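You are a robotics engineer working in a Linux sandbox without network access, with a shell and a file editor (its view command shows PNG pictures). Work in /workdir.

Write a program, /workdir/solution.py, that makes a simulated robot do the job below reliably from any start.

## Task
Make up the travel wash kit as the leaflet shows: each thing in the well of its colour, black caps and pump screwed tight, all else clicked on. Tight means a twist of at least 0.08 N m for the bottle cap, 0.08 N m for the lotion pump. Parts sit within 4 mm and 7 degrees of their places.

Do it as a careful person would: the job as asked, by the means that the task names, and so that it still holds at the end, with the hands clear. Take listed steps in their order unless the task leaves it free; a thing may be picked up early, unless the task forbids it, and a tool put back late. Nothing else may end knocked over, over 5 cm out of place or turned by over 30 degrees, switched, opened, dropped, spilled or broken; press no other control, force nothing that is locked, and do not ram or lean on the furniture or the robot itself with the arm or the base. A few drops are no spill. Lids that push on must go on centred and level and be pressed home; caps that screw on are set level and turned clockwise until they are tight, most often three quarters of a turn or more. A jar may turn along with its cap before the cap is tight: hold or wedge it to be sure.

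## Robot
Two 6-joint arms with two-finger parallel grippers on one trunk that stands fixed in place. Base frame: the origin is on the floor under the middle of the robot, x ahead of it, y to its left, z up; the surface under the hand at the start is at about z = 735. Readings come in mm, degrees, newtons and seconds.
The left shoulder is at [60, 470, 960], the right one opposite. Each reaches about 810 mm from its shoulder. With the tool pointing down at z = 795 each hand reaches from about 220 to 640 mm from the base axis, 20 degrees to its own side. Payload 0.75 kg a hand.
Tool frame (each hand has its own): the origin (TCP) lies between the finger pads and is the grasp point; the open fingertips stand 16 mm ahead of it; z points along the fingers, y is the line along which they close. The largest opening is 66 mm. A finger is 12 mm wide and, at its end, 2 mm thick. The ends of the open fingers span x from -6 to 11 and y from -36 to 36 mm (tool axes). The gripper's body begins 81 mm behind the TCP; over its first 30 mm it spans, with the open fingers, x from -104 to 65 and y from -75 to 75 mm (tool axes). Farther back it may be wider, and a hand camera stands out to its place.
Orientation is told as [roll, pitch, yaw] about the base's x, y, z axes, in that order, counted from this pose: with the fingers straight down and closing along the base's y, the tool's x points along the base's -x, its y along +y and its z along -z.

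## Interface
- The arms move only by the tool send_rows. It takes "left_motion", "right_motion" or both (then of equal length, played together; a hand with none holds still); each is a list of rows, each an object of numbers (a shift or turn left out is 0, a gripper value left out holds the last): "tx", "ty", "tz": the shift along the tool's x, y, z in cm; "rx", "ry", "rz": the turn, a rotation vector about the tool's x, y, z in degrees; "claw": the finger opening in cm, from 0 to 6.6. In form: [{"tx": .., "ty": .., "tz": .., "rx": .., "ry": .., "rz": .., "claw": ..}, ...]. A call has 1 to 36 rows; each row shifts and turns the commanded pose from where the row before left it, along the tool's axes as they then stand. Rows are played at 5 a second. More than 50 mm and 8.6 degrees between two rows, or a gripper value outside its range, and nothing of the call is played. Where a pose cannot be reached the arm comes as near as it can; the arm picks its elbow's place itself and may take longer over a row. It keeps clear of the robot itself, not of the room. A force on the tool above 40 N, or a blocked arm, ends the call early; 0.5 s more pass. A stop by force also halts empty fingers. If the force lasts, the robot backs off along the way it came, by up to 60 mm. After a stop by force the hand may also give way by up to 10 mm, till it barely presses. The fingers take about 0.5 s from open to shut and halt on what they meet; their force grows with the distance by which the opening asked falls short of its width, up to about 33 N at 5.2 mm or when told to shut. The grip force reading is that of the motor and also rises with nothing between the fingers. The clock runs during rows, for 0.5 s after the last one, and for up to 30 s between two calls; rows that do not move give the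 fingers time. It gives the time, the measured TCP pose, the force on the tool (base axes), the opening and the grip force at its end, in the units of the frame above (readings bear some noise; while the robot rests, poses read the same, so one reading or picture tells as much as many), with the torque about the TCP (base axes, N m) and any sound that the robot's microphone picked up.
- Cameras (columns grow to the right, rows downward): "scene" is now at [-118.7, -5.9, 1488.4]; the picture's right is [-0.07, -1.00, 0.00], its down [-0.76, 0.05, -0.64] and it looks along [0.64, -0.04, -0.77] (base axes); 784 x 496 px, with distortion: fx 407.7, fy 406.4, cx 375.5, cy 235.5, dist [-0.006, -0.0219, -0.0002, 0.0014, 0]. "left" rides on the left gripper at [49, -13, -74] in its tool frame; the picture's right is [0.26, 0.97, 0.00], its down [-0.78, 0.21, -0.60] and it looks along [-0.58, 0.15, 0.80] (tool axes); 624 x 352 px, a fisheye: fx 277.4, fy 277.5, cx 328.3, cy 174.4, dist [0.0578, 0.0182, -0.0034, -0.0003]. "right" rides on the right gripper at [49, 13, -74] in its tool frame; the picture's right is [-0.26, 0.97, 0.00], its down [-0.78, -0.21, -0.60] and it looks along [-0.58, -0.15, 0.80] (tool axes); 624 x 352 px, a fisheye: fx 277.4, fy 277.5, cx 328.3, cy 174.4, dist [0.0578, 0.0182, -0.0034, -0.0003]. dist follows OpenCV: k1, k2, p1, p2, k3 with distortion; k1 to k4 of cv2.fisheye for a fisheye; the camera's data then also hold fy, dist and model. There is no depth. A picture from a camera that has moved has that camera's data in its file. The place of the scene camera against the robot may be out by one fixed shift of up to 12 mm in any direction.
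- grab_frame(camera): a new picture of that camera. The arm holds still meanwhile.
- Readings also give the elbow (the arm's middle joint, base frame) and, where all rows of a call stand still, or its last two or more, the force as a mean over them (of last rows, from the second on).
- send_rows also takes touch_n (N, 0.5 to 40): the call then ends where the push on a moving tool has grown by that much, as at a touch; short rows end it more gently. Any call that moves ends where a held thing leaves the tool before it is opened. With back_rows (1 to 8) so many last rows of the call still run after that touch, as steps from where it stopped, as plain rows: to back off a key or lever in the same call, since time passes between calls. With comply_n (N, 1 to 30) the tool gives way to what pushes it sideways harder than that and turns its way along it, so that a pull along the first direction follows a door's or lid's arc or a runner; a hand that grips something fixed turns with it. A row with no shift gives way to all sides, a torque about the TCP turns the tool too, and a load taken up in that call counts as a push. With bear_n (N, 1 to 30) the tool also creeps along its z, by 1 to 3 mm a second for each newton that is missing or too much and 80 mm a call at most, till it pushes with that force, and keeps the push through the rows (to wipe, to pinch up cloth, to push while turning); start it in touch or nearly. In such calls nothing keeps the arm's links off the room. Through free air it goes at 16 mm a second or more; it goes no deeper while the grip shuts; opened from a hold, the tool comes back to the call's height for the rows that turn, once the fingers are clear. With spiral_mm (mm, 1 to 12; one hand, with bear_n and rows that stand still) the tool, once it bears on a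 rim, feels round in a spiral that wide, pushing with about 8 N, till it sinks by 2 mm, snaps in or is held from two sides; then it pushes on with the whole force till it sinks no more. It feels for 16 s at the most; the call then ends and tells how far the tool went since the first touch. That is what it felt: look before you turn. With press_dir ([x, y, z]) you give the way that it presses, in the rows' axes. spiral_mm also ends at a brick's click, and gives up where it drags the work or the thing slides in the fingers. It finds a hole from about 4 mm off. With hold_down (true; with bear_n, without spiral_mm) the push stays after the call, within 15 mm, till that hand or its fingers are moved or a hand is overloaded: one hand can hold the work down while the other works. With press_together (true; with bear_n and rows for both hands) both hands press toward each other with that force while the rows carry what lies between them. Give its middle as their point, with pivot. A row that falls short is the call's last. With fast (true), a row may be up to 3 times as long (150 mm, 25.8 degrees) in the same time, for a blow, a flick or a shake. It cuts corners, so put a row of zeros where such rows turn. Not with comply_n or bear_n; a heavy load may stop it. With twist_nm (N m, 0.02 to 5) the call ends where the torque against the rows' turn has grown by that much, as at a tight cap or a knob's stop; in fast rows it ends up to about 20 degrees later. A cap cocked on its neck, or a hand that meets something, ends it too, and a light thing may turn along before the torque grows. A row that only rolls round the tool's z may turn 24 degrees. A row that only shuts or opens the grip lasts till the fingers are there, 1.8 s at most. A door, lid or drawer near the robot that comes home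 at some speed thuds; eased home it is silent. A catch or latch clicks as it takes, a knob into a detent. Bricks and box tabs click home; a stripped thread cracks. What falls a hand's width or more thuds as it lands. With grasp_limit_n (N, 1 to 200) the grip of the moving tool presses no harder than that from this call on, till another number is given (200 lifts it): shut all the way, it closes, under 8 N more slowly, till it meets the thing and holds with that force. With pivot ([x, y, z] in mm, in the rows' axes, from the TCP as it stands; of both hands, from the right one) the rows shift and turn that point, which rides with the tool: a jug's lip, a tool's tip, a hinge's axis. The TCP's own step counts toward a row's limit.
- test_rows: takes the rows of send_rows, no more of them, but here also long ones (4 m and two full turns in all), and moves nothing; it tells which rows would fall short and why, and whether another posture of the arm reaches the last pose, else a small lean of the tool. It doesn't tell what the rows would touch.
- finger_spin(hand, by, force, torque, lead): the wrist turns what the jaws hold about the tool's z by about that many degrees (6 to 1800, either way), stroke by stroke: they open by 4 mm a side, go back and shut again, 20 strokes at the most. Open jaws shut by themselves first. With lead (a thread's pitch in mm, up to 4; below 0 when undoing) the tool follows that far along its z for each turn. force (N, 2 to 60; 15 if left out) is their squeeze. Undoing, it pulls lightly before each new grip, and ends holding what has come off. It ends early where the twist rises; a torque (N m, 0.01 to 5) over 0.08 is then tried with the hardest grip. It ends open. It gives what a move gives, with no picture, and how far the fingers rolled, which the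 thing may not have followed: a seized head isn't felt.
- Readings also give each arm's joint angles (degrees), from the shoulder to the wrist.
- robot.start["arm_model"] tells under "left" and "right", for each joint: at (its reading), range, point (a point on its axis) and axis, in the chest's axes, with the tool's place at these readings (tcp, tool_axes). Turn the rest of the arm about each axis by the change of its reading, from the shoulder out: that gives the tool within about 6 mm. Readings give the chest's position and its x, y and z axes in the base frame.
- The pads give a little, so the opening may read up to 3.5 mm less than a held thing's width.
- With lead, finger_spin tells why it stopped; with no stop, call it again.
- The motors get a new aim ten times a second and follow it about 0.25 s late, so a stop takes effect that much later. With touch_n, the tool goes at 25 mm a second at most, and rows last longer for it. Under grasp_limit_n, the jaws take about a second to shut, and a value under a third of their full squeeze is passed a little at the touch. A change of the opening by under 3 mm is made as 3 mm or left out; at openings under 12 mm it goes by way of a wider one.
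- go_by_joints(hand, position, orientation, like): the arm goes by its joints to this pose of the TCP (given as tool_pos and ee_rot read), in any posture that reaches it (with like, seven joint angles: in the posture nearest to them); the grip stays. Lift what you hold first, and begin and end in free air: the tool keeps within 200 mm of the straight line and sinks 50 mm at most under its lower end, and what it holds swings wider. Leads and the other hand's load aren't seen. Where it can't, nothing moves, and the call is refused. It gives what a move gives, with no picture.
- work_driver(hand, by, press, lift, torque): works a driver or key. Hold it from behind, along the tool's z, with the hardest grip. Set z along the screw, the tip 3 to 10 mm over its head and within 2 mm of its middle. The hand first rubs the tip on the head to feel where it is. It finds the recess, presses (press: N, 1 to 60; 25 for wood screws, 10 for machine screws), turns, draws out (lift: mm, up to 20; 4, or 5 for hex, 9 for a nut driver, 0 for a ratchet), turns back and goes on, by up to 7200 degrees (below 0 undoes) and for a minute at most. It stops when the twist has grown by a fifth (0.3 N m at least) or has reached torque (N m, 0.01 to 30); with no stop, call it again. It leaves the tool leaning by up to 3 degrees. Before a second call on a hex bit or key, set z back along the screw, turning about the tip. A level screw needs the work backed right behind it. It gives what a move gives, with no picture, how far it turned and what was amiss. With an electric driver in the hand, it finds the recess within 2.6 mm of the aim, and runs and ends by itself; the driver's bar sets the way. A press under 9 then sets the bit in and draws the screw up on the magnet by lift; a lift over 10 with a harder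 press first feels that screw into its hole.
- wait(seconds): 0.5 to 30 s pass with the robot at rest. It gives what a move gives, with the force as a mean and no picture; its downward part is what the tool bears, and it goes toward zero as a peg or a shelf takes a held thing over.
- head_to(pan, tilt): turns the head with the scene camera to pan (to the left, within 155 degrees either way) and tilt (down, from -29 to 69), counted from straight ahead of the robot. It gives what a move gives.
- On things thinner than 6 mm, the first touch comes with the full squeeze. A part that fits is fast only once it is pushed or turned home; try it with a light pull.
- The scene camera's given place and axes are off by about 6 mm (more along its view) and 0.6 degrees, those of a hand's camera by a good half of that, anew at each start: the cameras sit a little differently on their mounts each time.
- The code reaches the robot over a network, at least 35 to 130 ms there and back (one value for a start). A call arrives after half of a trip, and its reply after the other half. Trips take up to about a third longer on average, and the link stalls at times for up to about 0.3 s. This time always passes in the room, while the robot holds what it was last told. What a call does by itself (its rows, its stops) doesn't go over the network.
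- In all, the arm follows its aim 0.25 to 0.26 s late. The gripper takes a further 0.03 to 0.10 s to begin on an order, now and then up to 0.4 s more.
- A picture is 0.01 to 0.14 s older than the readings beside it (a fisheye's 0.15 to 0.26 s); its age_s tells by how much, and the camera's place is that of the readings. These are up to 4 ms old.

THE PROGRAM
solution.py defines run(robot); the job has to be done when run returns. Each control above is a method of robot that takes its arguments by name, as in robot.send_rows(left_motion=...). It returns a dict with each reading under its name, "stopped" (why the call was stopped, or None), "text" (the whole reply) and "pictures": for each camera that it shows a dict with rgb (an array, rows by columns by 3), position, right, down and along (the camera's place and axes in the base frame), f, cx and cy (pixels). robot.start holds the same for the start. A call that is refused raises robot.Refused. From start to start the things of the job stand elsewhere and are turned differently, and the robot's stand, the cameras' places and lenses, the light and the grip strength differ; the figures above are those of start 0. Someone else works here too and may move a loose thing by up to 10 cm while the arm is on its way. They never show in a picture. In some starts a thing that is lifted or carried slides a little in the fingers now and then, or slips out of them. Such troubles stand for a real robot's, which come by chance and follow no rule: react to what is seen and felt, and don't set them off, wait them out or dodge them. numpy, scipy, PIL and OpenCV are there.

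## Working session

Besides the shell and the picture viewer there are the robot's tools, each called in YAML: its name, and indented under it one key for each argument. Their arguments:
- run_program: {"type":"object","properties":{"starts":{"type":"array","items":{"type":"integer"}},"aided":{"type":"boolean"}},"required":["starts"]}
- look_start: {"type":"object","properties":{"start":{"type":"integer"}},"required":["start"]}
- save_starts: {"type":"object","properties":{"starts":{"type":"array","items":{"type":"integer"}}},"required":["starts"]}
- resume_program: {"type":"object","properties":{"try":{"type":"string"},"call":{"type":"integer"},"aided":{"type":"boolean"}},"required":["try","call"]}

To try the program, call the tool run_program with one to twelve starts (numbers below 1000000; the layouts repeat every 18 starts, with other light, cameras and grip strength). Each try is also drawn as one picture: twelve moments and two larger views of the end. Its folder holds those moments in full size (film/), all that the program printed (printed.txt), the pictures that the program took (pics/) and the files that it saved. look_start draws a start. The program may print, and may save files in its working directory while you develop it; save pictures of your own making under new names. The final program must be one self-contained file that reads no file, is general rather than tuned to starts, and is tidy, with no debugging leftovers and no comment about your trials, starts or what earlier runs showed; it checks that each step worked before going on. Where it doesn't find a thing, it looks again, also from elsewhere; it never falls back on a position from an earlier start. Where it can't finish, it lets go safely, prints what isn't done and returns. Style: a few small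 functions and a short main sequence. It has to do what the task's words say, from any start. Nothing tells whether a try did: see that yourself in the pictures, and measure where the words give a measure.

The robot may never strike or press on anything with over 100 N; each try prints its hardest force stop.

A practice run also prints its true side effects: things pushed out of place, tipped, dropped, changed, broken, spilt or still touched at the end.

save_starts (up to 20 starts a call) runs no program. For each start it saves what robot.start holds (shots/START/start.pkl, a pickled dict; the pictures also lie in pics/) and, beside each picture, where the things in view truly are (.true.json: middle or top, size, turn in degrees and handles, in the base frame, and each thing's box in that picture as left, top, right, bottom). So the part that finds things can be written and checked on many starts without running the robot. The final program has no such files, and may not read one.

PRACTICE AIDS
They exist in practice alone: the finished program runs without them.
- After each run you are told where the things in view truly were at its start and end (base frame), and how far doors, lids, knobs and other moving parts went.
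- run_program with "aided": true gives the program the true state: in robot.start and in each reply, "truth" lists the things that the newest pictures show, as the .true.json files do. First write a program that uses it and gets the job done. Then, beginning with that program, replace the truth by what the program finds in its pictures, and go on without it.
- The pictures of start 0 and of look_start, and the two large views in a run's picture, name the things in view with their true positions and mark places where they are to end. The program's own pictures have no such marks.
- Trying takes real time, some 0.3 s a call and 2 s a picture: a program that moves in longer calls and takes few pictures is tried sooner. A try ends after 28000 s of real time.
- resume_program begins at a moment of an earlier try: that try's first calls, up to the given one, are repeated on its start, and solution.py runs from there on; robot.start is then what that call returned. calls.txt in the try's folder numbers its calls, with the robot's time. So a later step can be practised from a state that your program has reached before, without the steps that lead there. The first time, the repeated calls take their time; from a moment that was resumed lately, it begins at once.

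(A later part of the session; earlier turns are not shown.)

```bash
cd /workdir && cat src/l_skills.py
```

```text
# ---------------------------------------------------------------- taking and putting

RETRY_SHIFTS = [(0, 0), (1, 0), (-1, 0), (0.5, 0.9), (-0.5, -0.9), (2, 0), (-2, 0), (0, 0)]
TOUCH, PRESS, HARD_PRESS = 2.0, 9.0, 15.0  # N, on top of the joints' friction


def side_view(arm, tool, obstacles):
    """Joint angles for a look from beside the way in to tool."""
    beside = [shifted(tool @ pose([0, aside, -65]), up * Z) for aside in (45, -45, 0) for up in (10, 30, 50)]
    poses = np.array(beside + [backed(tool, 55)])
    q = backward(arm.side, poses, backward(arm.side, tool))
    room = np.minimum(hand_room(poses, 66, obstacles), clearances(poses, FINGERTIP[None, None], obstacles))
    return q[np.argmin(posture_cost(q) + 12 * np.exp(-room / 8) + 0.4 * np.arange(len(poses)))]


def locate(bench, thing, views, prior, reach=8):
    """Brings a thing that stands free to where the views show it; the last one has to show it by itself."""
    def fit_from(T, reach, colour):
        T = fit_loose(thing, views[-1:], prior, (reach, 6), colour=colour, blockers=blockers, start=T)[0]
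        return fit_loose(thing, views[-1:], prior, (4, 3, 2), blockers=blockers, start=T)

    blockers = bench.blockers(thing)
    starts = [shifted(thing.T, reach / 2 * np.array([x, y, 0])) for x, y in itertools.product((0, -1, 1), repeat=2)]
    ways = (reach, None), (reach, thing.colour), (5, None)
    fitted = best_fit((fit_from(T, *way) for way in ways for T in starts), CERTAIN)
    report(views[-1], thing, prior, fitted)  #DBG
    if worth(fitted) < FOUND:
        thing.T = thing.T if thing.placed else None
        raise Trouble("it is not where it was")
    thing.T = fit_loose(thing, views, prior, (6, 4, 3, 2), blockers=blockers, start=fitted[0])[0]


def shut(thing, grip):
    grip.arm.send([{"claw": 0.0}, {}, {}], grasp_limit_n=thing.squeeze)
    show(grip.arm, "   gripped", thing.T @ grip.hand)  #DBG
    if abs(grip.arm.width - grip.width + 1.5) > 4:
        raise Trouble("the fingers did not close on it")


def withdraw(arm, width):
    arm.ease()
    arm.send([{"claw": min(width, 66) / 10}, {}])
    arm.move(backed(arm.tool, 45), 10, rest=0)


def close_in(bench, thing, grip, over=0.0):
    """Brings the open fingers to the grip, or so far over it, looking at the thing on the way."""
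    arm, prior, views, grip.arm.heard_snap = grip.arm, thing.T, [], False
    bench.clear_way(arm)
    travel(arm, side_view(arm, prior @ grip.hand, bench.obstacles()), bench.obstacles(), width=grip.opening)
    for backs in ((45,), (22, 14), (6, 0)):
        views.append(arm.look())
        locate(bench, thing, views, prior, 12 if len(views) == 1 else 8)
        if len(views) < 3:
            R = turn(Z, to_rotvec((thing.T @ inverse(prior))[:3, :3])[2]) @ (prior @ grip.hand)[:3, :3]
        tool = pose(apply(thing.T @ grip.hand, FINGERTIP) - R @ FINGERTIP + over * Z, R)
        if len(views) == 1:
            arm.move(backed(tool, 55))
        for back in backs:
            arm.glide(backed(tool, back), tool[:3, 2], 7)
    return shifted(tool, -over * Z)


class Hold:
    """A thing in the fingers of an arm, which have centred it and lined it up with their faces."""

    def __init__(self, bench, thing, grip):
        self.bench, self.thing, self.grip, self.arm, self.taken_from = bench, thing, grip, grip.arm, thing.T
        found = inverse(grip.arm.tool) @ thing.T
        axis = unit(found[:3, 2] * [1, 0, 1])
        self.pinch = pose(FINGERTIP, np.column_stack([np.cross(Y, axis), Y, axis]))
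        spin = heading(self.pinch[:3, :3].T @ found[:3, 0])
        height = apply(inverse(found), FINGERTIP)[2]
        origin = apply(found, height * Z) * [1, 0, 1] - height * axis
        self.as_taken = spun(pose(origin, self.pinch[:3, :3]), 90 * round(spin / 90) if grip.on_flats else spin)
        self.held = self.settled = self.as_taken

    @property
    def is_lost(self):
        return self.arm.width < self.grip.width / 2

    def check(self, views, spread=(0.4, 0.4, 0.6, 0.4, 0.8)):
        """Finds how the thing lies in the fingers now."""
        tool, thing, view = self.arm.tool, self.thing, views[-1]
        thing.T, pinch = tool @ self.held, tool @ self.pinch
        if self.is_lost:
            raise Trouble("it slipped out of the fingers")
        spread = (*spread, 2 if thing.square and not self.grip.on_flats else 0.3)
        stayed = self.bench.see(thing, views, tool @ self.settled, spread, pinch)
        T, outline = thing.T, thing.outline(apply(inverse(thing.T), view.eye))[:, 0]
        slid = [nudged(pinch, (x, 0, z, 0, angle, 0)) @ inverse(self.pinch) @ held for held in (self.held, self.as_taken)
                for angle, x, z in itertools.product((0, -12, 12), (0, -5, 5), (0, -4, 4, -8, -12, -16))]
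        looser, better = np.maximum(spread, (2, 0, 6, 0, 5, 0)), max(stayed + 0.08, FOUND)
        if stayed < CERTAIN - 0.05 and self.bench.see(thing, views, T, looser, pinch, slid, better):
            moved = np.linalg.norm(view.pixels(apply(thing.T, outline)) - view.pixels(apply(T, outline)), axis=1)
            if len(views) > 1 or not stayed or np.average(moved, weights=view.sees(apply(T, outline)) + 1e-6) > 4.5:
                T, self.settled = thing.T, inverse(tool) @ thing.T
                print("      SLID")  #DBG
        elif not stayed:
            raise Trouble("it is not in the fingers as it should be")
        thing.T, self.held = T, inverse(tool) @ T

    def tool_for(self, T):
        return T @ inverse(self.held)

    @property
    def load(self):
        return apply(self.held, self.thing.shape.hull())

    def travel(self, q):
        travel(self.arm, q, self.bench.obstacles(self.thing), self.load)

    def comes_off(self):
        """Lifts the thing a little off its base; where that comes along, both are set down again."""
        lowest, tool, before = self.thing.lowest, self.arm.tool, self.arm.look()
        self.thing.T = tool @ self.held
        points = apply(lowest.T, lowest.outline(apply(inverse(lowest.T), before.eye))[:, 0] * [0.85, 0.85, 1])
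        points = points[before.sees(points) & unblocked(before, points, [self.thing, self.bench.caddy])]
        self.arm.move(shifted(tool, 0.6 * lowest.meets * Z), 4, rest=2)
        colours = [sample(view.rgb, before.pixels(points)) for view in (before, self.arm.look())]
        changed = np.abs(np.log((colours[0] + 10) / (colours[1] + 10))).max(1) > 0.25
        print("      PULL changed", changed.mean(), len(changed))  #DBG
        comes_along = changed.sum() < 0.2 * len(changed)
        if comes_along:
            self.arm.sink(lambda height: shifted(tool, height * Z), -Z, TOUCH)
        return not comes_along

    def let_go(self):
        self.thing.T, self.bench.hold = self.arm.tool @ self.held, None
        withdraw(self.arm, self.grip.opening)


def take(bench, thing, grip):
    close_in(bench, thing, grip)
    shut(thing, grip)
    hold = bench.hold = Hold(bench, thing, grip)
    if thing.base and gap(thing.T, bench.seat(thing)) < thing.meets + 3 and not hold.comes_off():
        hold.let_go()
        thing.placed = True
        raise Trouble("it does not come off again")
    grip.arm.move(shifted(grip.arm.tool, 50 * Z), 8, rest=2)
    hold.check([grip.arm.look()], (0.7, 0.5, 0.7, 0.4, 0.8))
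    hold.settled = hold.held
    return hold


def set_down(hold, goal):
    """Puts the held thing down outside the caddy."""
    arm = hold.arm
    hold.travel(backward(arm.side, shifted(hold.tool_for(goal), 35 * Z)))
    with contextlib.suppress(Trouble):
        hold.check([arm.look()])
    target = hold.tool_for(goal)
    for height in (20, 12, 6):
        arm.glide(shifted(target, height * Z), -Z)
    arm.sink(lambda height: shifted(target, height * Z), -Z, TOUCH / 2)
    hold.let_go()
    hold.thing.T = pose([*hold.thing.T[:2, 3], goal[2, 3]], goal[:3, :3])


class WayIn:
    """The way along which a held thing goes into its seat, with the tool's axes kept as they are at its beginning.

    Its gates are the heights over the seat at which the thing may land on a rim.
    """

    def __init__(self, hold, goal, shift):
        self.hold, self.bench, self.thing, self.arm, self.views = hold, hold.bench, hold.thing, hold.arm, []
        tool = hold.tool_for(pose(self.bench.seat(self.thing)[:3, 3], turn(Z, heading((self.bench.caddy.T @ goal)[:3, 0]))))
        self.axes, self.slant = tool[:3, :3], self.arm.slant(tool)
        self.shift = self.thing.play * (shift[0] * np.cross(Z, tool[:3, 1]) + shift[1] * tool[:3, 1])
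        entry, meets = self.bench.entry(self.thing), self.thing.meets
        self.gates = [entry, meets] if entry > meets + 12 else [meets]
        self.gate = self.gates[0]

    @property
    def tip(self):
        """The point of the thing that comes to the gate."""
        return max(self.thing.shape.low, -self.gate) * Z

    def tool_at(self, height):
        point = apply(self.bench.seat(self.thing), height * Z + self.tip)
        point += np.clip(height - self.gate, 0, 16) * (self.slant - Z)
        if self.thing.shape is TUBE:  # the bristles stand out to one side
            point += self.thing.base.T[:3, 1] * BRISTLES[3] * np.clip(height / 40, 0, 1)
        return pose(point + self.shift - self.axes @ apply(self.hold.held, self.tip), self.axes)

    @property
    def height(self):
        return self.arm.height(self.tool_at)

    def look_past(self):
        """Finds the thing and the caddy with the camera of the hand that holds it; returns whether that can be done."""
        bench, base, view = self.bench, self.thing.base, self.arm.look()
        self.hold.check([view])
        if bench.see_caddy(view, earlier=self.views) or base and bench.see_caddy_by(base.lowest, view, self.views):
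            self.views.append(view)
        return view in self.views

    def look_across(self):
        """Finds the thing and the caddy with the other hand's camera, from two sides."""
        bench, thing = self.bench, self.thing
        thing.T, bench.helper, self.views = self.arm.tool @ self.hold.held, self.arm, []
        point = apply(bench.seat(thing), self.gate * Z + self.tip)
        yaws = [0.35 * heading(point - SHOULDER[arm.side]) for arm in bench.free_arms]
        for _ in range(2):
            bench.add_view(self.views, point, [turn(Z, yaw) @ (X - 0.7 * Z) for yaw in yaws], ALL_LOOKS)
            yaws = heading(point - self.views[-1].eye) + np.array([-80, 80])
        bench.clear_way()
        self.hold.check(self.views, (3, 3, 3, 1, 2))

    def look(self, across):
        if across or not self.look_past():
            self.look_across()
        if self.thing.base:
            self.bench.see_stack(self.thing.base, self.views)
        self.bench.helper = None

    def follow(self, across):
        """Comes down through the gates that are still ahead; returns whether the thing has gone in."""
        thing, arm = self.thing, self.arm
        for self.gate in [gate for gate in self.gates if gate < self.height]:
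            for heights in ((15, 9), (5.5, 3.5, 1.5)):
                self.look(across)
                if tilt(thing.T) > 2.5:
                    return False
                for height in heights:
                    arm.glide(self.tool_at(min(self.gate + height, self.height - 1)), -self.slant)
            rests = thing.rests if self.gate == thing.meets else self.gate - 7.5
            arm.sink(self.tool_at, -self.slant, TOUCH, rests - 6 * (self.gate == thing.meets))
            if self.height > max(rests + 2.5, self.gate - 5):
                return False
        if thing.fixing == "click":
            arm.sink(self.tool_at, -self.slant, PRESS, -3)
        return thing.meets - thing.rests > 3


def lower(hold, goal):
    """Lets the held thing into its seat; where it lands on a rim, it is lifted and tried again a little aside."""
    bench, thing, arm = hold.bench, hold.thing, hold.arm
    goal, is_long = inverse(bench.caddy.T) @ goal, bench.entry(thing) > 25
    way, across = WayIn(hold, goal, (0, 0)), is_long and bool(thing.base)
    hold.travel(backward(arm.side, way.tool_at(max(bench.entry(thing) + 22, thing.meets + 30))))
    for retries, shift in enumerate(RETRY_SHIFTS):
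        gone_in = way.follow(across)
        arm.ease()
        if gone_in or arm.heard_snap:
            return
        snap(arm, "blocked")  #DBG
        if thing.fixing == "click" and not is_long and way.height < thing.meets + 2 and not hold.comes_off():
            return
        across |= (is_long or retries > 0 and thing.fixing == "screw") and way.height < way.gate + 5
        height = max(way.height, way.gate + 20)
        arm.move(way.tool_at(height), 6, rest=2)
        way.look(across)
        way = WayIn(hold, goal, shift)
        arm.move(way.tool_at(height), 6, rest=0)
        arm.anchor()
    raise Trouble("it does not go into its seat")


def push_home(bench, thing):
    """Sets the fingertips on a thing that has not gone in all the way, toward its higher side, and pushes it down."""
    grip = plan_push(bench, thing)
    arm, tool = grip.arm, close_in(bench, thing, grip, 3)
    if thing.is_short:
        along_tips = np.cross(Z, tool[:3, 1])
        tool = shifted(tool, -along_tips * np.clip(70 * along_tips @ thing.T[:3, 2], -4, 4))
        arm.glide(shifted(tool, 2 * Z), -Z)
    arm.send([{"claw": grip.width / 10}, {}, {}], grasp_limit_n=thing.squeeze)
    arm.sink(lambda height: shifted(tool, height * Z), -Z, HARD_PRESS if thing.base else PRESS / 2, -thing.meets - 6)
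    snap(arm, "pushed")  #DBG
    withdraw(arm, grip.opening if thing.base else grip.width)
    thing.fast = arm.heard_snap or thing.fixing == "well"


# ---------------------------------------------------------------- screwing

PITCH = 3.0
TIGHT = 0.08  # N m


def hold_caddy(bench, arm, tool):
    """Bears on the caddy with shut fingers."""
    on_caddy, arm.heard_snap = inverse(bench.caddy.T) @ tool, False
    bench.clear_way(arm)
    travel(arm, backward(arm.side, backed(tool, 55), backward(arm.side, tool)), bench.obstacles(), width=0)
    bench.see_caddy(arm.look())
    tool = bench.caddy.T @ on_caddy
    for back in (30, 15, 5):
        arm.glide(backed(tool, back), tool[:3, 2], 7)
    arm.sink(lambda height: shifted(tool, height * Z), -Z, PRESS * 0.7)
    bench.helper = arm


def swing(arm, T, hand, angles, sinks=0.0, **options):
    """Carries the hand, whose pose is given in the frame T, through these turns about its axis."""
    path = [arm.q]
    for angle, depth in zip(angles, np.linspace(0, sinks, len(angles))):
        path.append(backward(arm.side, shifted(spun(T, angle), -depth * Z) @ hand, path[-1]))
    if not within_reach(np.array(path[1:])).all() or arm.follow(path[2:], **options):
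        raise Trouble("the hand cannot turn it")


def stroke(arm, T, hand, angle, sinks, push=3.5):
    """Turns the hand clockwise, bearing down lightly; returns the twist that is read at the end."""
    arm.push = -push * Z
    arm.follow([arm.q], rest=0)
    swing(arm, T, hand, np.linspace(0, -angle, int(angle / 5) + 2), sinks, rest=0)
    twist = arm.reply[f"{arm.side}_moment"][2]
    show(arm, f"   stroke {angle:.0f}", shifted(spun(T, -angle), -sinks * Z) @ hand)  #DBG
    arm.ease()
    return twist


def return_stroke(bench, thing, grip, angle):
    """Lets go of the thing and brings the fingers back round it."""
    arm = grip.arm
    arm.send([{"claw": grip.opening / 10}])
    swing(arm, thing.T, backed(grip.hand, 7), np.linspace(-angle, 0, int(angle / 7) + 2), rest=2)
    bench.see(thing, [arm.look()], thing.T, (2, 2, 1, 0, 0, 0))
    arm.glide(thing.T @ grip.hand, (thing.T @ grip.hand)[:3, 2], 7)


def sign_of_tightness(twist, easy_twists):
    """How surely, from 0 to 1, a stroke's twist shows the thread tight, in spite of the joints' friction."""
    return np.interp((twist - np.median(easy_twists)) / TIGHT, (1, 1.5, 4), (0, 0.5, 1))


def screw(bench, thing):
    """Turns the thing on, in short strokes toward the end of its thread, until their twist shows it tight."""
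    helper, corner, grip, first, span = plan_strokes(bench, thing)
    hold_caddy(bench, helper, corner)
    left = np.clip(1.2 * (thing.T - bench.seat(thing))[2, 3], 0, thing.rests) * 360 / PITCH
    thing.T = spun(pose(thing.T[:3, 3]), first)
    close_in(bench, thing, grip)
    thing.T = spun(pose(thing.T[:3, 3]), first)
    angle, tight = 30, 0.0
    easy = [stroke(grip.arm, thing.T, grip.hand, angle, 0, push=0)]
    while tight < 1:
        if left < -360:
            raise Trouble("it does not get tight")
        return_stroke(bench, thing, grip, angle)
        shut(thing, grip)
        angle = np.clip(left + 40, 30, span)
        sinks = np.clip(left + 60, 0, angle) * PITCH / 360
        twist = stroke(grip.arm, thing.T, grip.hand, angle, sinks)
        left, thing.T = left - angle, shifted(thing.T, -sinks * Z)
        if left < 100:
            tight += sign_of_tightness(twist, easy)
        if left > 0:
            easy.append(twist)
        print("      left", round(left), twist > np.median(easy) + TIGHT, round(tight, 2)); tr(bench, thing.name, thing.base.name, "caddy")  #DBG
    withdraw(grip.arm, grip.opening)
    withdraw(helper, 0)
    bench.helper, thing.fast = None, True
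```

run_program:
  starts: [128,129,130,131,132,133,134,135,136,137,138,139]
  aided: true

```text
start 128: the program ran to its end; ended at 5198 s after 2855 calls; force stops 0; side effects: none; picture: runs/034_start128/film.png
truly, at the start (base frame, mm): wash kit caddy middle [450.0, -101.0, 751.0], turned -89.0 degrees; shampoo bottle middle [560.0, 261.0, 774.0], turned -63.0 degrees; conditioner bottle middle [363.0, 165.0, 774.0], turned 5.0 degrees; lotion bottle middle [443.0, 236.0, 774.0], turned 88.0 degrees; day cream pot middle [288.0, -186.0, 750.0], turned -110.0 degrees; night cream pot middle [274.0, 211.0, 750.0], turned -142.0 degrees; toothbrush handle middle [352.0, -375.0, 770.0], turned -75.0 degrees; lip balm middle [502.0, -247.0, 766.0], turned -170.0 degrees; bottle nozzle middle [400.0, 40.0, 743.0], turned -90.0 degrees; bottle cap middle [287.0, -56.0, 747.0], turned 0.0 degrees; bottle nozzle middle [364.0, 270.0, 743.0], turned -172.0 degrees; bottle cap middle [294.0, 148.0, 747.0], turned 175.0 degrees; pot lid middle [338.0, 35.0, 740.0], turned 156.0 degrees; pot lid middle [555.0, 161.0, 740.0], turned -64.0 degrees; lotion pump middle [315.0, -296.0, 750.0], turned -132.0 degrees; pump cover middle [494.0, -409.0, 747.0], turned -6.0 degrees
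truly, at the end (base frame, mm): wash kit caddy middle [444.0, -101.0, 751.0], turned -92.0 degrees; shampoo bottle middle [481.0, -36.0, 780.0], turned -95.0 degrees; conditioner bottle middle [479.0, -102.0, 780.0], turned 86.0 degrees; lotion bottle middle [476.0, -168.0, 780.0], turned 85.0 degrees; day cream pot middle [418.0, -20.0, 770.0], turned -139.0 degrees; night cream pot middle [416.0, -76.0, 770.0], turned -53.0 degrees; toothbrush handle middle [414.0, -132.0, 776.0], turned -90.0 degrees; lip balm middle [412.0, -182.0, 772.0], turned 171.0 degrees; bottle cap middle [479.0, -102.0, 820.0], turned 167.0 degrees; bottle cap middle [481.0, -36.0, 820.0], turned -37.0 degrees; pot lid middle [416.0, -76.0, 785.0], turned -152.0 degrees; pot lid middle [418.0, -20.0, 785.0], turned -93.0 degrees; lotion pump middle [476.0, -168.0, 803.0], turned 103.0 degrees; pump cover middle [476.0, -168.0, 836.0], turned 17.0 degrees; toothbrush head middle [415.0, -131.0, 834.0], turned -89.0 degrees; toothbrush cover middle [293.0, -117.0, 746.0], turned -70.0 degrees
undone ['brush cover']

start 129: the program ran to its end; ended at 3112 s after 1779 calls; force stops 0; side effects: none; picture: runs/034_start129/film.png
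truly, at the start (base frame, mm): wash kit caddy middle [501.0, -34.0, 751.0], turned -91.0 degrees; shampoo bottle middle [539.0, 257.0, 774.0], turned -36.0 degrees; conditioner bottle middle [391.0, 146.0, 774.0], turned 34.0 degrees; lotion bottle middle [744.0, 264.0, 774.0], turned 121.0 degrees; day cream pot middle [478.0, 251.0, 750.0], turned -179.0 degrees; night cream pot middle [387.0, 76.0, 750.0], turned -166.0 degrees; toothbrush handle middle [408.0, -60.0, 770.0], turned 0.0 degrees; lip balm middle [344.0, -212.0, 766.0], turned 99.0 degrees; bottle nozzle middle [406.0, 261.0, 743.0], turned 15.0 degrees; bottle cap middle [360.0, -34.0, 747.0], turned -120.0 degrees; bottle nozzle middle [291.0, 151.0, 743.0], turned -113.0 degrees; bottle cap middle [323.0, -142.0, 747.0], turned 69.0 degrees; pot lid middle [347.0, 293.0, 740.0], turned -163.0 degrees; pot lid middle [299.0, 402.0, 740.0], turned 1.0 degrees; lotion pump middle [480.0, -246.0, 750.0], turned 106.0 degrees; pump cover middle [675.0, -296.0, 747.0], turned -21.0 degrees
truly, at the end (base frame, mm): wash kit caddy middle [500.0, -34.0, 751.0], turned -91.0 degrees; shampoo bottle middle [535.0, 32.0, 780.0], turned -94.0 degrees; conditioner bottle middle [534.0, -34.0, 780.0], turned 86.0 degrees; lotion bottle middle [533.0, -101.0, 780.0], turned 90.0 degrees; day cream pot middle [473.0, 46.0, 770.0], turned 158.0 degrees; night cream pot middle [472.0, -10.0, 770.0], turned -178.0 degrees; toothbrush handle middle [471.0, -65.0, 776.0], turned -14.0 degrees; lip balm middle [470.0, -115.0, 772.0], turned 98.0 degrees; bottle cap middle [535.0, 32.0, 820.0], turned 74.0 degrees; bottle cap middle [534.0, -34.0, 820.0], turned -78.0 degrees; pot lid middle [473.0, 46.0,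 785.0], turned -154.0 degrees; pot lid middle [472.0, -10.0, 785.0], turned -125.0 degrees; lotion pump middle [533.0, -101.0, 803.0], turned 76.0 degrees; pump cover middle [533.0, -101.0, 836.0], turned -4.0 degrees; toothbrush cover middle [471.0, -65.0, 839.0], turned 169.0 degrees; roller spool middle [350.0, 650.0, 774.0], turned -90.0 degrees
undone []

start 130: the program ran to its end; ended at 2811 s after 1649 calls; force stops 0; side effects: none; picture: runs/034_start130/film.png
truly, at the start (base frame, mm): wash kit caddy middle [499.0, 2.0, 751.0], turned -92.0 degrees; shampoo bottle middle [527.0, 221.0, 774.0], turned -1.0 degrees; conditioner bottle middle [447.0, 259.0, 774.0], turned 51.0 degrees; lotion bottle middle [389.0, 198.0, 774.0], turned 77.0 degrees; day cream pot middle [346.0, -245.0, 750.0], turned 160.0 degrees; night cream pot middle [315.0, 96.0, 750.0], turned -162.0 degrees; toothbrush handle middle [392.0, 20.0, 770.0], turned -21.0 degrees; lip balm middle [477.0, -256.0, 766.0], turned -94.0 degrees; bottle nozzle middle [288.0, 155.0, 743.0], turned 178.0 degrees; bottle cap middle [383.0, -69.0, 747.0], turned 141.0 degrees; bottle nozzle middle [488.0, 363.0, 743.0], turned -27.0 degrees; bottle cap middle [312.0, 256.0, 747.0], turned -108.0 degrees; pot lid middle [303.0, 318.0, 740.0], turned -47.0 degrees; pot lid middle [574.0, 292.0, 740.0], turned -128.0 degrees; lotion pump middle [477.0, -187.0, 750.0], turned 135.0 degrees; pump cover middle [454.0, -326.0, 747.0], turned 105.0 degrees
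truly, at the end (base frame, mm): wash kit caddy middle [500.0, 3.0, 751.0], turned -92.0 degrees; shampoo bottle middle [537.0, 67.0, 780.0], turned 86.0 degrees; conditioner bottle middle [534.0, 1.0, 780.0], turned 85.0 degrees; lotion bottle middle [532.0, -64.0, 780.0], turned 88.0 degrees; day cream pot middle [474.0, 84.0, 770.0], turned -124.0 degrees; night cream pot middle [472.0, 28.0, 770.0], turned 178.0 degrees; toothbrush handle middle [471.0, -28.0, 776.0], turned -53.0 degrees; lip balm middle [469.0, -79.0, 772.0], turned -80.0 degrees; bottle cap middle [534.0, 1.0, 820.0], turned -71.0 degrees; bottle cap middle [537.0, 67.0, 820.0], turned 149.0 degrees; pot lid middle [472.0, 28.0, 785.0], turned -129.0 degrees; pot lid middle [474.0, 84.0, 785.0], turned -166.0 degrees; lotion pump middle [532.0, -64.0, 803.0], turned 51.0 degrees; pump cover middle [532.0, -64.0, 836.0], turned 90.0 degrees; toothbrush cover middle [471.0, -28.0, 839.0], turned -172.0 degrees; roller spool middle [350.0, 650.0, 774.0], turned -90.0 degrees
undone []

start 131: the program ran to its end; ended at 5368 s after 2783 calls; force stops 3, the hardest at 43 N; side effects: none; picture: runs/034_start131/film.png
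truly, at the start (base frame, mm): wash kit caddy middle [502.0, 42.0, 751.0], turned -91.0 degrees; shampoo bottle middle [487.0, 232.0, 774.0], turned -165.0 degrees; conditioner bottle middle [542.0, 296.0, 774.0], turned -58.0 degrees; lotion bottle middle [307.0, 298.0, 774.0], turned -65.0 degrees; day cream pot middle [394.0, -113.0, 750.0], turned 116.0 degrees; night cream pot middle [347.0, -246.0, 750.0], turned 59.0 degrees; toothbrush handle middle [310.0, 73.0, 770.0], turned 63.0 degrees; lip balm middle [318.0, -324.0, 766.0], turned -74.0 degrees; bottle nozzle middle [389.0, 139.0, 743.0], turned 52.0 degrees; bottle cap middle [311.0, -106.0, 747.0], turned -50.0 degrees; bottle nozzle middle [401.0, 246.0, 743.0], turned -107.0 degrees; bottle cap middle [701.0, 323.0, 747.0], turned -101.0 degrees; pot lid middle [400.0, 354.0, 740.0], turned -43.0 degrees; pot lid middle [299.0, 162.0, 740.0], turned 41.0 degrees; lotion pump middle [662.0, -259.0, 750.0], turned 126.0 degrees; pump cover middle [381.0, -37.0, 747.0], turned -106.0 degrees
truly, at the end (base frame, mm): wash kit caddy middle [502.0, 42.0, 751.0], turned -91.0 degrees; shampoo bottle middle [538.0, 107.0, 780.0], turned -94.0 degrees; conditioner bottle middle [536.0, 41.0, 780.0], turned -94.0 degrees; lotion bottle middle [534.0, -25.0, 780.0], turned -91.0 degrees; day cream pot middle [474.0, 122.0, 770.0], turned 153.0 degrees; night cream pot middle [473.0, 67.0, 770.0], turned 175.0 degrees; toothbrush handle middle [473.0, 10.0, 776.0], turned 81.0 degrees; lip balm middle [472.0, -39.0, 772.0], turned -21.0 degrees; bottle cap middle [536.0, 41.0, 820.0], turned 143.0 degrees; bottle cap middle [538.0, 107.0, 820.0], turned 58.0 degrees; pot lid middle [474.0, 122.0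, 785.0], turned -62.0 degrees; pot lid middle [473.0, 67.0, 785.0], turned 41.0 degrees; lotion pump middle [534.0, -25.0, 803.0], turned 64.0 degrees; pump cover middle [534.0, -25.0, 836.0], turned -97.0 degrees; toothbrush head middle [473.0, 10.0, 834.0], turned -100.0 degrees; toothbrush cover middle [473.0, 10.0, 839.0], turned 164.0 degrees
undone []

start 132: the program ran to its end; ended at 2421 s after 1469 calls; force stops 0; side effects: none; picture: runs/034_start132/film.png
truly, at the start (base frame, mm): wash kit caddy middle [501.0, 5.0, 751.0], turned -95.0 degrees; shampoo bottle middle [384.0, 6.0, 774.0], turned -78.0 degrees; conditioner bottle middle [594.0, 333.0, 774.0], turned 26.0 degrees; lotion bottle middle [311.0, 200.0, 774.0], turned -42.0 degrees; day cream pot middle [305.0, 97.0, 750.0], turned -72.0 degrees; night cream pot middle [371.0, -163.0, 750.0], turned 91.0 degrees; toothbrush handle middle [401.0, -242.0, 770.0], turned -147.0 degrees; lip balm middle [388.0, -69.0, 766.0], turned -133.0 degrees; bottle nozzle middle [396.0, 275.0, 743.0], turned -64.0 degrees; bottle cap middle [328.0, -33.0, 747.0], turned 55.0 degrees; bottle nozzle middle [472.0, 229.0, 743.0], turned 96.0 degrees; bottle cap middle [365.0, 66.0, 747.0], turned -78.0 degrees; pot lid middle [396.0, 349.0, 740.0], turned 44.0 degrees; pot lid middle [531.0, 180.0, 740.0], turned -139.0 degrees; lotion pump middle [444.0, -171.0, 750.0], turned 121.0 degrees; pump cover middle [309.0, -231.0, 747.0], turned 45.0 degrees
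truly, at the end (base frame, mm): wash kit caddy middle [499.0, 4.0, 751.0], turned -96.0 degrees; shampoo bottle middle [541.0, 66.0, 780.0], turned -99.0 degrees; conditioner bottle middle [533.0, 0.0, 780.0], turned 81.0 degrees; lotion bottle middle [525.0, -66.0, 780.0], turned 83.0 degrees; day cream pot middle [480.0, 86.0, 770.0], turned -59.0 degrees; night cream pot middle [473.0, 30.0, 770.0], turned 129.0 degrees; toothbrush handle middle [467.0, -25.0, 776.0], turned -145.0 degrees; lip balm middle [462.0, -75.0, 772.0], turned -148.0 degrees; bottle cap middle [533.0, 0.0, 820.0], turned -122.0 degrees; bottle cap middle [541.0, 66.0, 820.0], turned 84.0 degrees; pot lid middle [480.0, 86.0, 785.0], turned 19.0 degrees; pot lid middle [473.0, 30.0, 785.0], turned -163.0 degrees; lotion pump middle [525.0, -66.0, 803.0], turned 46.0 degrees; pump cover middle [525.0, -66.0, 836.0], turned 92.0 degrees; toothbrush cover middle [467.0, -25.0, 839.0], turned -139.0 degrees; roller spool middle [350.0, 650.0, 774.0], turned -90.0 degrees
undone []

start 133: the program ran to its end; ended at 3051 s after 1813 calls; force stops 0; side effects: none; picture: runs/034_start133/film.png
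truly, at the start (base frame, mm): wash kit caddy middle [487.0, -14.0, 751.0], turned -90.0 degrees; shampoo bottle middle [413.0, 153.0, 774.0], turned -171.0 degrees; conditioner bottle middle [436.0, 288.0, 774.0], turned -7.0 degrees; lotion bottle middle [537.0, 162.0, 774.0], turned 12.0 degrees; day cream pot middle [323.0, -221.0, 750.0], turned -45.0 degrees; night cream pot middle [532.0, 267.0, 750.0], turned -109.0 degrees; toothbrush handle middle [288.0, -277.0, 770.0], turned 39.0 degrees; lip balm middle [287.0, 148.0, 766.0], turned 132.0 degrees; bottle nozzle middle [615.0, 248.0, 743.0], turned -11.0 degrees; bottle cap middle [384.0, 90.0, 747.0], turned 68.0 degrees; bottle nozzle middle [463.0, 353.0, 743.0], turned 107.0 degrees; bottle cap middle [353.0, -52.0, 747.0], turned 52.0 degrees; pot lid middle [664.0, 381.0, 740.0], turned 90.0 degrees; pot lid middle [686.0, 266.0, 740.0], turned -16.0 degrees; lotion pump middle [506.0, -168.0, 750.0], turned 10.0 degrees; pump cover middle [635.0, -260.0, 747.0], turned 170.0 degrees
truly, at the end (base frame, mm): wash kit caddy middle [484.0, -11.0, 751.0], turned -88.0 degrees; shampoo bottle middle [516.0, 56.0, 780.0], turned -91.0 degrees; conditioner bottle middle [518.0, -10.0, 780.0], turned -91.0 degrees; lotion bottle middle [519.0, -76.0, 780.0], turned 91.0 degrees; day cream pot middle [453.0, 68.0, 770.0], turned 71.0 degrees; night cream pot middle [454.0, 12.0, 770.0], turned -148.0 degrees; toothbrush handle middle [456.0, -44.0, 776.0], turned -28.0 degrees; lip balm middle [457.0, -93.0, 772.0], turned 124.0 degrees; bottle cap middle [518.0, -10.0, 820.0], turned -159.0 degrees; bottle cap middle [516.0, 56.0, 820.0], turned -119.0 degrees; pot lid middle [453.0, 68.0, 785.0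], turned 55.0 degrees; pot lid middle [454.0, 12.0, 785.0], turned -42.0 degrees; lotion pump middle [519.0, -76.0, 803.0], turned 41.0 degrees; pump cover middle [519.0, -76.0, 836.0], turned 153.0 degrees; toothbrush cover middle [456.0, -44.0, 839.0], turned -175.0 degrees; roller spool middle [350.0, 650.0, 774.0], turned -90.0 degrees
undone []

start 134: the program ran to its end; ended at 3302 s after 1986 calls; force stops 1, the hardest at 40 N; side effects: none; picture: runs/034_start134/film.png
truly, at the start (base frame, mm): wash kit caddy middle [502.0, -88.0, 751.0], turned -86.0 degrees; shampoo bottle middle [533.0, 102.0, 774.0], turned -81.0 degrees; conditioner bottle middle [604.0, 249.0, 774.0], turned 161.0 degrees; lotion bottle middle [316.0, -114.0, 774.0], turned -154.0 degrees; day cream pot middle [323.0, -23.0, 750.0], turned -106.0 degrees; night cream pot middle [386.0, 9.0, 750.0], turned -17.0 degrees; toothbrush handle middle [328.0, -247.0, 770.0], turned -38.0 degrees; lip balm middle [300.0, -293.0, 766.0], turned 91.0 degrees; bottle nozzle middle [399.0, 184.0, 743.0], turned -98.0 degrees; bottle cap middle [374.0, -84.0, 747.0], turned -71.0 degrees; bottle nozzle middle [528.0, 188.0, 743.0], turned 76.0 degrees; bottle cap middle [391.0, 132.0, 747.0], turned 137.0 degrees; pot lid middle [455.0, 252.0, 740.0], turned -130.0 degrees; pot lid middle [318.0, 69.0, 740.0], turned 162.0 degrees; lotion pump middle [482.0, -363.0, 750.0], turned 67.0 degrees; pump cover middle [341.0, -181.0, 747.0], turned -119.0 degrees
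truly, at the end (base frame, mm): wash kit caddy middle [503.0, -87.0, 751.0], turned -85.0 degrees; shampoo bottle middle [531.0, -18.0, 780.0], turned -88.0 degrees; conditioner bottle middle [536.0, -84.0, 780.0], turned 92.0 degrees; lotion bottle middle [542.0, -150.0, 780.0], turned -87.0 degrees; day cream pot middle [467.0, -10.0, 770.0], turned -118.0 degrees; night cream pot middle [472.0, -65.0, 770.0], turned -3.0 degrees; toothbrush handle middle [477.0, -121.0, 776.0], turned -71.0 degrees; lip balm middle [482.0, -171.0, 772.0], turned 104.0 degrees; bottle cap middle [537.0, -84.0, 820.0], turned 91.0 degrees; bottle cap middle [531.0, -18.0, 820.0], turned 39.0 degrees; pot lid middle [467.0, -10.0, 785.0], turned -180.0 degrees; pot lid middle [472.0, -65.0, 785.0], turned 149.0 degrees; lotion pump middle [542.0, -150.0, 803.0], turned 18.0 degrees; pump cover middle [542.0, -150.0, 836.0], turned -133.0 degrees; toothbrush head middle [477.0, -121.0, 834.0], turned -88.0 degrees; toothbrush cover middle [477.0, -121.0, 839.0], turned -175.0 degrees
undone []

start 135: the program ran to its end; ended at 2781 s after 1675 calls; force stops 0; side effects: none; picture: runs/034_start135/film.png
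truly, at the start (base frame, mm): wash kit caddy middle [456.0, -82.0, 751.0], turned -90.0 degrees; shampoo bottle middle [648.0, 226.0, 774.0], turned 18.0 degrees; conditioner bottle middle [396.0, 226.0, 774.0], turned 79.0 degrees; lotion bottle middle [328.0, -46.0, 774.0], turned -20.0 degrees; day cream pot middle [410.0, -260.0, 750.0], turned 173.0 degrees; night cream pot middle [379.0, 127.0, 750.0], turned 60.0 degrees; toothbrush handle middle [488.0, 77.0, 770.0], turned 40.0 degrees; lip balm middle [361.0, -187.0, 766.0], turned -149.0 degrees; bottle nozzle middle [294.0, -100.0, 743.0], turned 39.0 degrees; bottle cap middle [306.0, 279.0, 747.0], turned -153.0 degrees; bottle nozzle middle [359.0, 62.0, 743.0], turned -154.0 degrees; bottle cap middle [577.0, 235.0, 747.0], turned -150.0 degrees; pot lid middle [436.0, 320.0, 740.0], turned -109.0 degrees; pot lid middle [513.0, 230.0, 740.0], turned 156.0 degrees; lotion pump middle [299.0, -194.0, 750.0], turned 100.0 degrees; pump cover middle [365.0, -350.0, 747.0], turned -11.0 degrees
truly, at the end (base frame, mm): wash kit caddy middle [455.0, -83.0, 751.0], turned -91.0 degrees; shampoo bottle middle [490.0, -18.0, 780.0], turned 86.0 degrees; conditioner bottle middle [489.0, -83.0, 780.0], turned 86.0 degrees; lotion bottle middle [488.0, -149.0, 780.0], turned 87.0 degrees; day cream pot middle [428.0, -3.0, 770.0], turned -179.0 degrees; night cream pot middle [426.0, -59.0, 770.0], turned 25.0 degrees; toothbrush handle middle [426.0, -114.0, 776.0], turned 13.0 degrees; lip balm middle [426.0, -164.0, 772.0], turned -141.0 degrees; bottle cap middle [490.0, -18.0, 820.0], turned 121.0 degrees; bottle cap middle [490.0, -83.0, 820.0], turned 53.0 degrees; pot lid middle [426.0, -59.0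, 785.0], turned 169.0 degrees; pot lid middle [428.0, -3.0, 785.0], turned 127.0 degrees; lotion pump middle [488.0, -149.0, 803.0], turned 42.0 degrees; pump cover middle [488.0, -149.0, 836.0], turned 6.0 degrees; toothbrush cover middle [426.0, -114.0, 839.0], turned -153.0 degrees; roller spool middle [300.0, 600.0, 774.0], turned -90.0 degrees
undone []

start 136: the program ran to its end; ended at 2603 s after 1580 calls; force stops 0; side effects: none; picture: runs/034_start136/film.png
truly, at the start (base frame, mm): wash kit caddy middle [502.0, 13.0, 751.0], turned -91.0 degrees; shampoo bottle middle [598.0, 406.0, 774.0], turned 93.0 degrees; conditioner bottle middle [306.0, 386.0, 774.0], turned 107.0 degrees; lotion bottle middle [537.0, 286.0, 774.0], turned 55.0 degrees; day cream pot middle [408.0, -230.0, 750.0], turned -27.0 degrees; night cream pot middle [637.0, 331.0, 750.0], turned -99.0 degrees; toothbrush handle middle [372.0, -80.0, 770.0], turned -131.0 degrees; lip balm middle [531.0, 232.0, 766.0], turned 45.0 degrees; bottle nozzle middle [378.0, 157.0, 743.0], turned 67.0 degrees; bottle cap middle [344.0, 50.0, 747.0], turned -9.0 degrees; bottle nozzle middle [353.0, 219.0, 743.0], turned 142.0 degrees; bottle cap middle [348.0, 309.0, 747.0], turned -62.0 degrees; pot lid middle [463.0, 216.0, 740.0], turned 159.0 degrees; pot lid middle [290.0, 231.0, 740.0], turned 3.0 degrees; lotion pump middle [437.0, -154.0, 750.0], turned 120.0 degrees; pump cover middle [315.0, -111.0, 747.0], turned 109.0 degrees
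truly, at the end (base frame, mm): wash kit caddy middle [502.0, 12.0, 751.0], turned -91.0 degrees; shampoo bottle middle [537.0, 78.0, 780.0], turned 86.0 degrees; conditioner bottle middle [536.0, 12.0, 780.0], turned -93.0 degrees; lotion bottle middle [535.0, -54.0, 780.0], turned -91.0 degrees; day cream pot middle [474.0, 92.0, 770.0], turned 26.0 degrees; night cream pot middle [473.0, 37.0, 770.0], turned -83.0 degrees; toothbrush handle middle [472.0, -19.0, 776.0], turned -169.0 degrees; lip balm middle [471.0, -70.0, 772.0], turned 34.0 degrees; bottle cap middle [537.0, 78.0, 820.0], turned -148.0 degrees; bottle cap middle [536.0, 12.0, 820.0], turned 78.0 degrees; pot lid middle [474.0, 92.0, 785.0], turned 139.0 degrees; pot lid middle [473.0, 37.0, 785.0], turned -63.0 degrees; lotion pump middle [535.0, -54.0, 803.0], turned 72.0 degrees; pump cover middle [535.0, -54.0, 836.0], turned 144.0 degrees; toothbrush cover middle [472.0, -19.0, 839.0], turned -179.0 degrees; roller spool middle [350.0, 650.0, 774.0], turned -90.0 degrees
undone []

start 137: the program ran to its end; ended at 2905 s after 1788 calls; force stops 0; side effects: none; picture: runs/034_start137/film.png
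truly, at the start (base frame, mm): wash kit caddy middle [506.0, -61.0, 751.0], turned -91.0 degrees; shampoo bottle middle [502.0, 158.0, 774.0], turned 79.0 degrees; conditioner bottle middle [606.0, 226.0, 774.0], turned 155.0 degrees; lotion bottle middle [524.0, 234.0, 774.0], turned -148.0 degrees; day cream pot middle [429.0, 104.0, 750.0], turned 26.0 degrees; night cream pot middle [356.0, -108.0, 750.0], turned 151.0 degrees; toothbrush handle middle [404.0, -329.0, 770.0], turned 144.0 degrees; lip balm middle [346.0, 129.0, 766.0], turned 12.0 degrees; bottle nozzle middle [327.0, -50.0, 743.0], turned 146.0 degrees; bottle cap middle [305.0, 24.0, 747.0], turned -67.0 degrees; bottle nozzle middle [407.0, 17.0, 743.0], turned -56.0 degrees; bottle cap middle [375.0, 306.0, 747.0], turned -141.0 degrees; pot lid middle [509.0, 337.0, 740.0], turned -122.0 degrees; pot lid middle [340.0, 222.0, 740.0], turned -95.0 degrees; lotion pump middle [292.0, -140.0, 750.0], turned 92.0 degrees; pump cover middle [305.0, -218.0, 747.0], turned -15.0 degrees
truly, at the end (base frame, mm): wash kit caddy middle [508.0, -59.0, 751.0], turned -90.0 degrees; shampoo bottle middle [542.0, 6.0, 780.0], turned 86.0 degrees; conditioner bottle middle [542.0, -60.0, 780.0], turned 87.0 degrees; lotion bottle middle [541.0, -125.0, 780.0], turned -92.0 degrees; day cream pot middle [480.0, 21.0, 770.0], turned 43.0 degrees; night cream pot middle [479.0, -36.0, 770.0], turned 141.0 degrees; toothbrush handle middle [479.0, -91.0, 776.0], turned 128.0 degrees; lip balm middle [479.0, -141.0, 772.0], turned 11.0 degrees; bottle cap middle [542.0, -60.0, 820.0], turned 83.0 degrees; bottle cap middle [542.0, 6.0, 820.0], turned -1.0 degrees; pot lid middle [479.0, -36.0, 785.0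], turned 130.0 degrees; pot lid middle [480.0, 21.0, 785.0], turned -41.0 degrees; lotion pump middle [541.0, -125.0, 803.0], turned 34.0 degrees; pump cover middle [541.0, -125.0, 836.0], turned -61.0 degrees; toothbrush cover middle [479.0, -91.0, 839.0], turned -161.0 degrees; roller spool middle [350.0, 600.0, 774.0], turned -90.0 degrees
solution.py:1701: RuntimeWarning: Mean of empty slice.
  print("      PULL changed", changed.mean(), len(changed))  #DBG
  ret = ret.dtype.type(ret / rcount)
undone []

start 138: the program ran to its end; ended at 4214 s after 2404 calls; force stops 1, the hardest at 40 N; side effects: none; picture: runs/034_start138/film.png
truly, at the start (base frame, mm): wash kit caddy middle [502.0, -24.0, 751.0], turned -89.0 degrees; shampoo bottle middle [674.0, 275.0, 774.0], turned 138.0 degrees; conditioner bottle middle [304.0, 285.0, 774.0], turned -66.0 degrees; lotion bottle middle [389.0, 306.0, 774.0], turned 97.0 degrees; day cream pot middle [371.0, 21.0, 750.0], turned 45.0 degrees; night cream pot middle [304.0, 84.0, 750.0], turned 8.0 degrees; toothbrush handle middle [394.0, 166.0, 770.0], turned 64.0 degrees; lip balm middle [293.0, -174.0, 766.0], turned 88.0 degrees; bottle nozzle middle [568.0, 208.0, 743.0], turned 0.0 degrees; bottle cap middle [474.0, 309.0, 747.0], turned -165.0 degrees; bottle nozzle middle [392.0, 362.0, 743.0], turned 178.0 degrees; bottle cap middle [390.0, 87.0, 747.0], turned -4.0 degrees; pot lid middle [600.0, 396.0, 740.0], turned 56.0 degrees; pot lid middle [529.0, 371.0, 740.0], turned 100.0 degrees; lotion pump middle [390.0, -209.0, 750.0], turned 161.0 degrees; pump cover middle [470.0, -197.0, 747.0], turned -59.0 degrees
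truly, at the end (base frame, mm): wash kit caddy middle [500.0, -26.0, 751.0], turned -91.0 degrees; shampoo bottle middle [535.0, 39.0, 780.0], turned 86.0 degrees; conditioner bottle middle [534.0, -27.0, 780.0], turned 86.0 degrees; lotion bottle middle [534.0, -93.0, 780.0], turned 90.0 degrees; day cream pot middle [472.0, 54.0, 770.0], turned 58.0 degrees; night cream pot middle [472.0, -2.0, 770.0], turned -18.0 degrees; toothbrush handle middle [472.0, -58.0, 776.0], turned 128.0 degrees; lip balm middle [471.0, -108.0, 772.0], turned 78.0 degrees; bottle cap middle [534.0, -27.0, 820.0], turned -42.0 degrees; bottle cap middle [535.0, 39.0, 820.0], turned 145.0 degrees; pot lid middle [472.0, 54.0, 785.0], turned 19.0 degrees; pot lid middle [472.0, -2.0, 785.0], turned 29.0 degrees; lotion pump middle [534.0, -93.0, 803.0], turned 36.0 degrees; pump cover middle [534.0, -93.0, 836.0], turned -49.0 degrees; toothbrush cover middle [472.0, -58.0, 839.0], turned -140.0 degrees; roller spool middle [350.0, 650.0, 774.0], turned -90.0 degrees
undone ['bottle nozzle']

start 139: the program ran to its end; ended at 2481 s after 1562 calls; force stops 0; side effects: none; picture: runs/034_start139/film.png
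truly, at the start (base frame, mm): wash kit caddy middle [505.0, -123.0, 751.0], turned -87.0 degrees; shampoo bottle middle [376.0, 238.0, 774.0], turned -120.0 degrees; conditioner bottle middle [360.0, 121.0, 774.0], turned -131.0 degrees; lotion bottle middle [517.0, 223.0, 774.0], turned 43.0 degrees; day cream pot middle [491.0, 147.0, 750.0], turned 7.0 degrees; night cream pot middle [310.0, 58.0, 750.0], turned -83.0 degrees; toothbrush handle middle [304.0, -189.0, 770.0], turned 149.0 degrees; lip balm middle [362.0, -190.0, 766.0], turned -90.0 degrees; bottle nozzle middle [373.0, -233.0, 743.0], turned -49.0 degrees; bottle cap middle [343.0, 178.0, 747.0], turned 166.0 degrees; bottle nozzle middle [514.0, 52.0, 743.0], turned -89.0 degrees; bottle cap middle [454.0, 287.0, 747.0], turned 177.0 degrees; pot lid middle [644.0, 300.0, 740.0], turned 96.0 degrees; pot lid middle [347.0, -79.0, 740.0], turned 124.0 degrees; lotion pump middle [358.0, -347.0, 750.0], turned -66.0 degrees; pump cover middle [375.0, -5.0, 747.0], turned -39.0 degrees
truly, at the end (base frame, mm): wash kit caddy middle [505.0, -123.0, 751.0], turned -86.0 degrees; shampoo bottle middle [534.0, -55.0, 780.0], turned 90.0 degrees; conditioner bottle middle [538.0, -121.0, 780.0], turned -89.0 degrees; lotion bottle middle [543.0, -186.0, 780.0], turned 94.0 degrees; day cream pot middle [471.0, -45.0, 770.0], turned -35.0 degrees; night cream pot middle [475.0, -100.0, 770.0], turned -116.0 degrees; toothbrush handle middle [478.0, -156.0, 776.0], turned 117.0 degrees; lip balm middle [480.0, -206.0, 772.0], turned -85.0 degrees; bottle cap middle [534.0, -55.0, 820.0], turned -5.0 degrees; bottle cap middle [538.0, -121.0, 820.0], turned -129.0 degrees; pot lid middle [471.0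, -45.0, 785.0], turned 48.0 degrees; pot lid middle [475.0, -100.0, 785.0], turned 28.0 degrees; lotion pump middle [543.0, -186.0, 803.0], turned 31.0 degrees; pump cover middle [543.0, -186.0, 836.0], turned -72.0 degrees; toothbrush head middle [478.0, -156.0, 834.0], turned -88.0 degrees; toothbrush cover middle [478.0, -156.0, 839.0], turned -167.0 degrees
undone []
```

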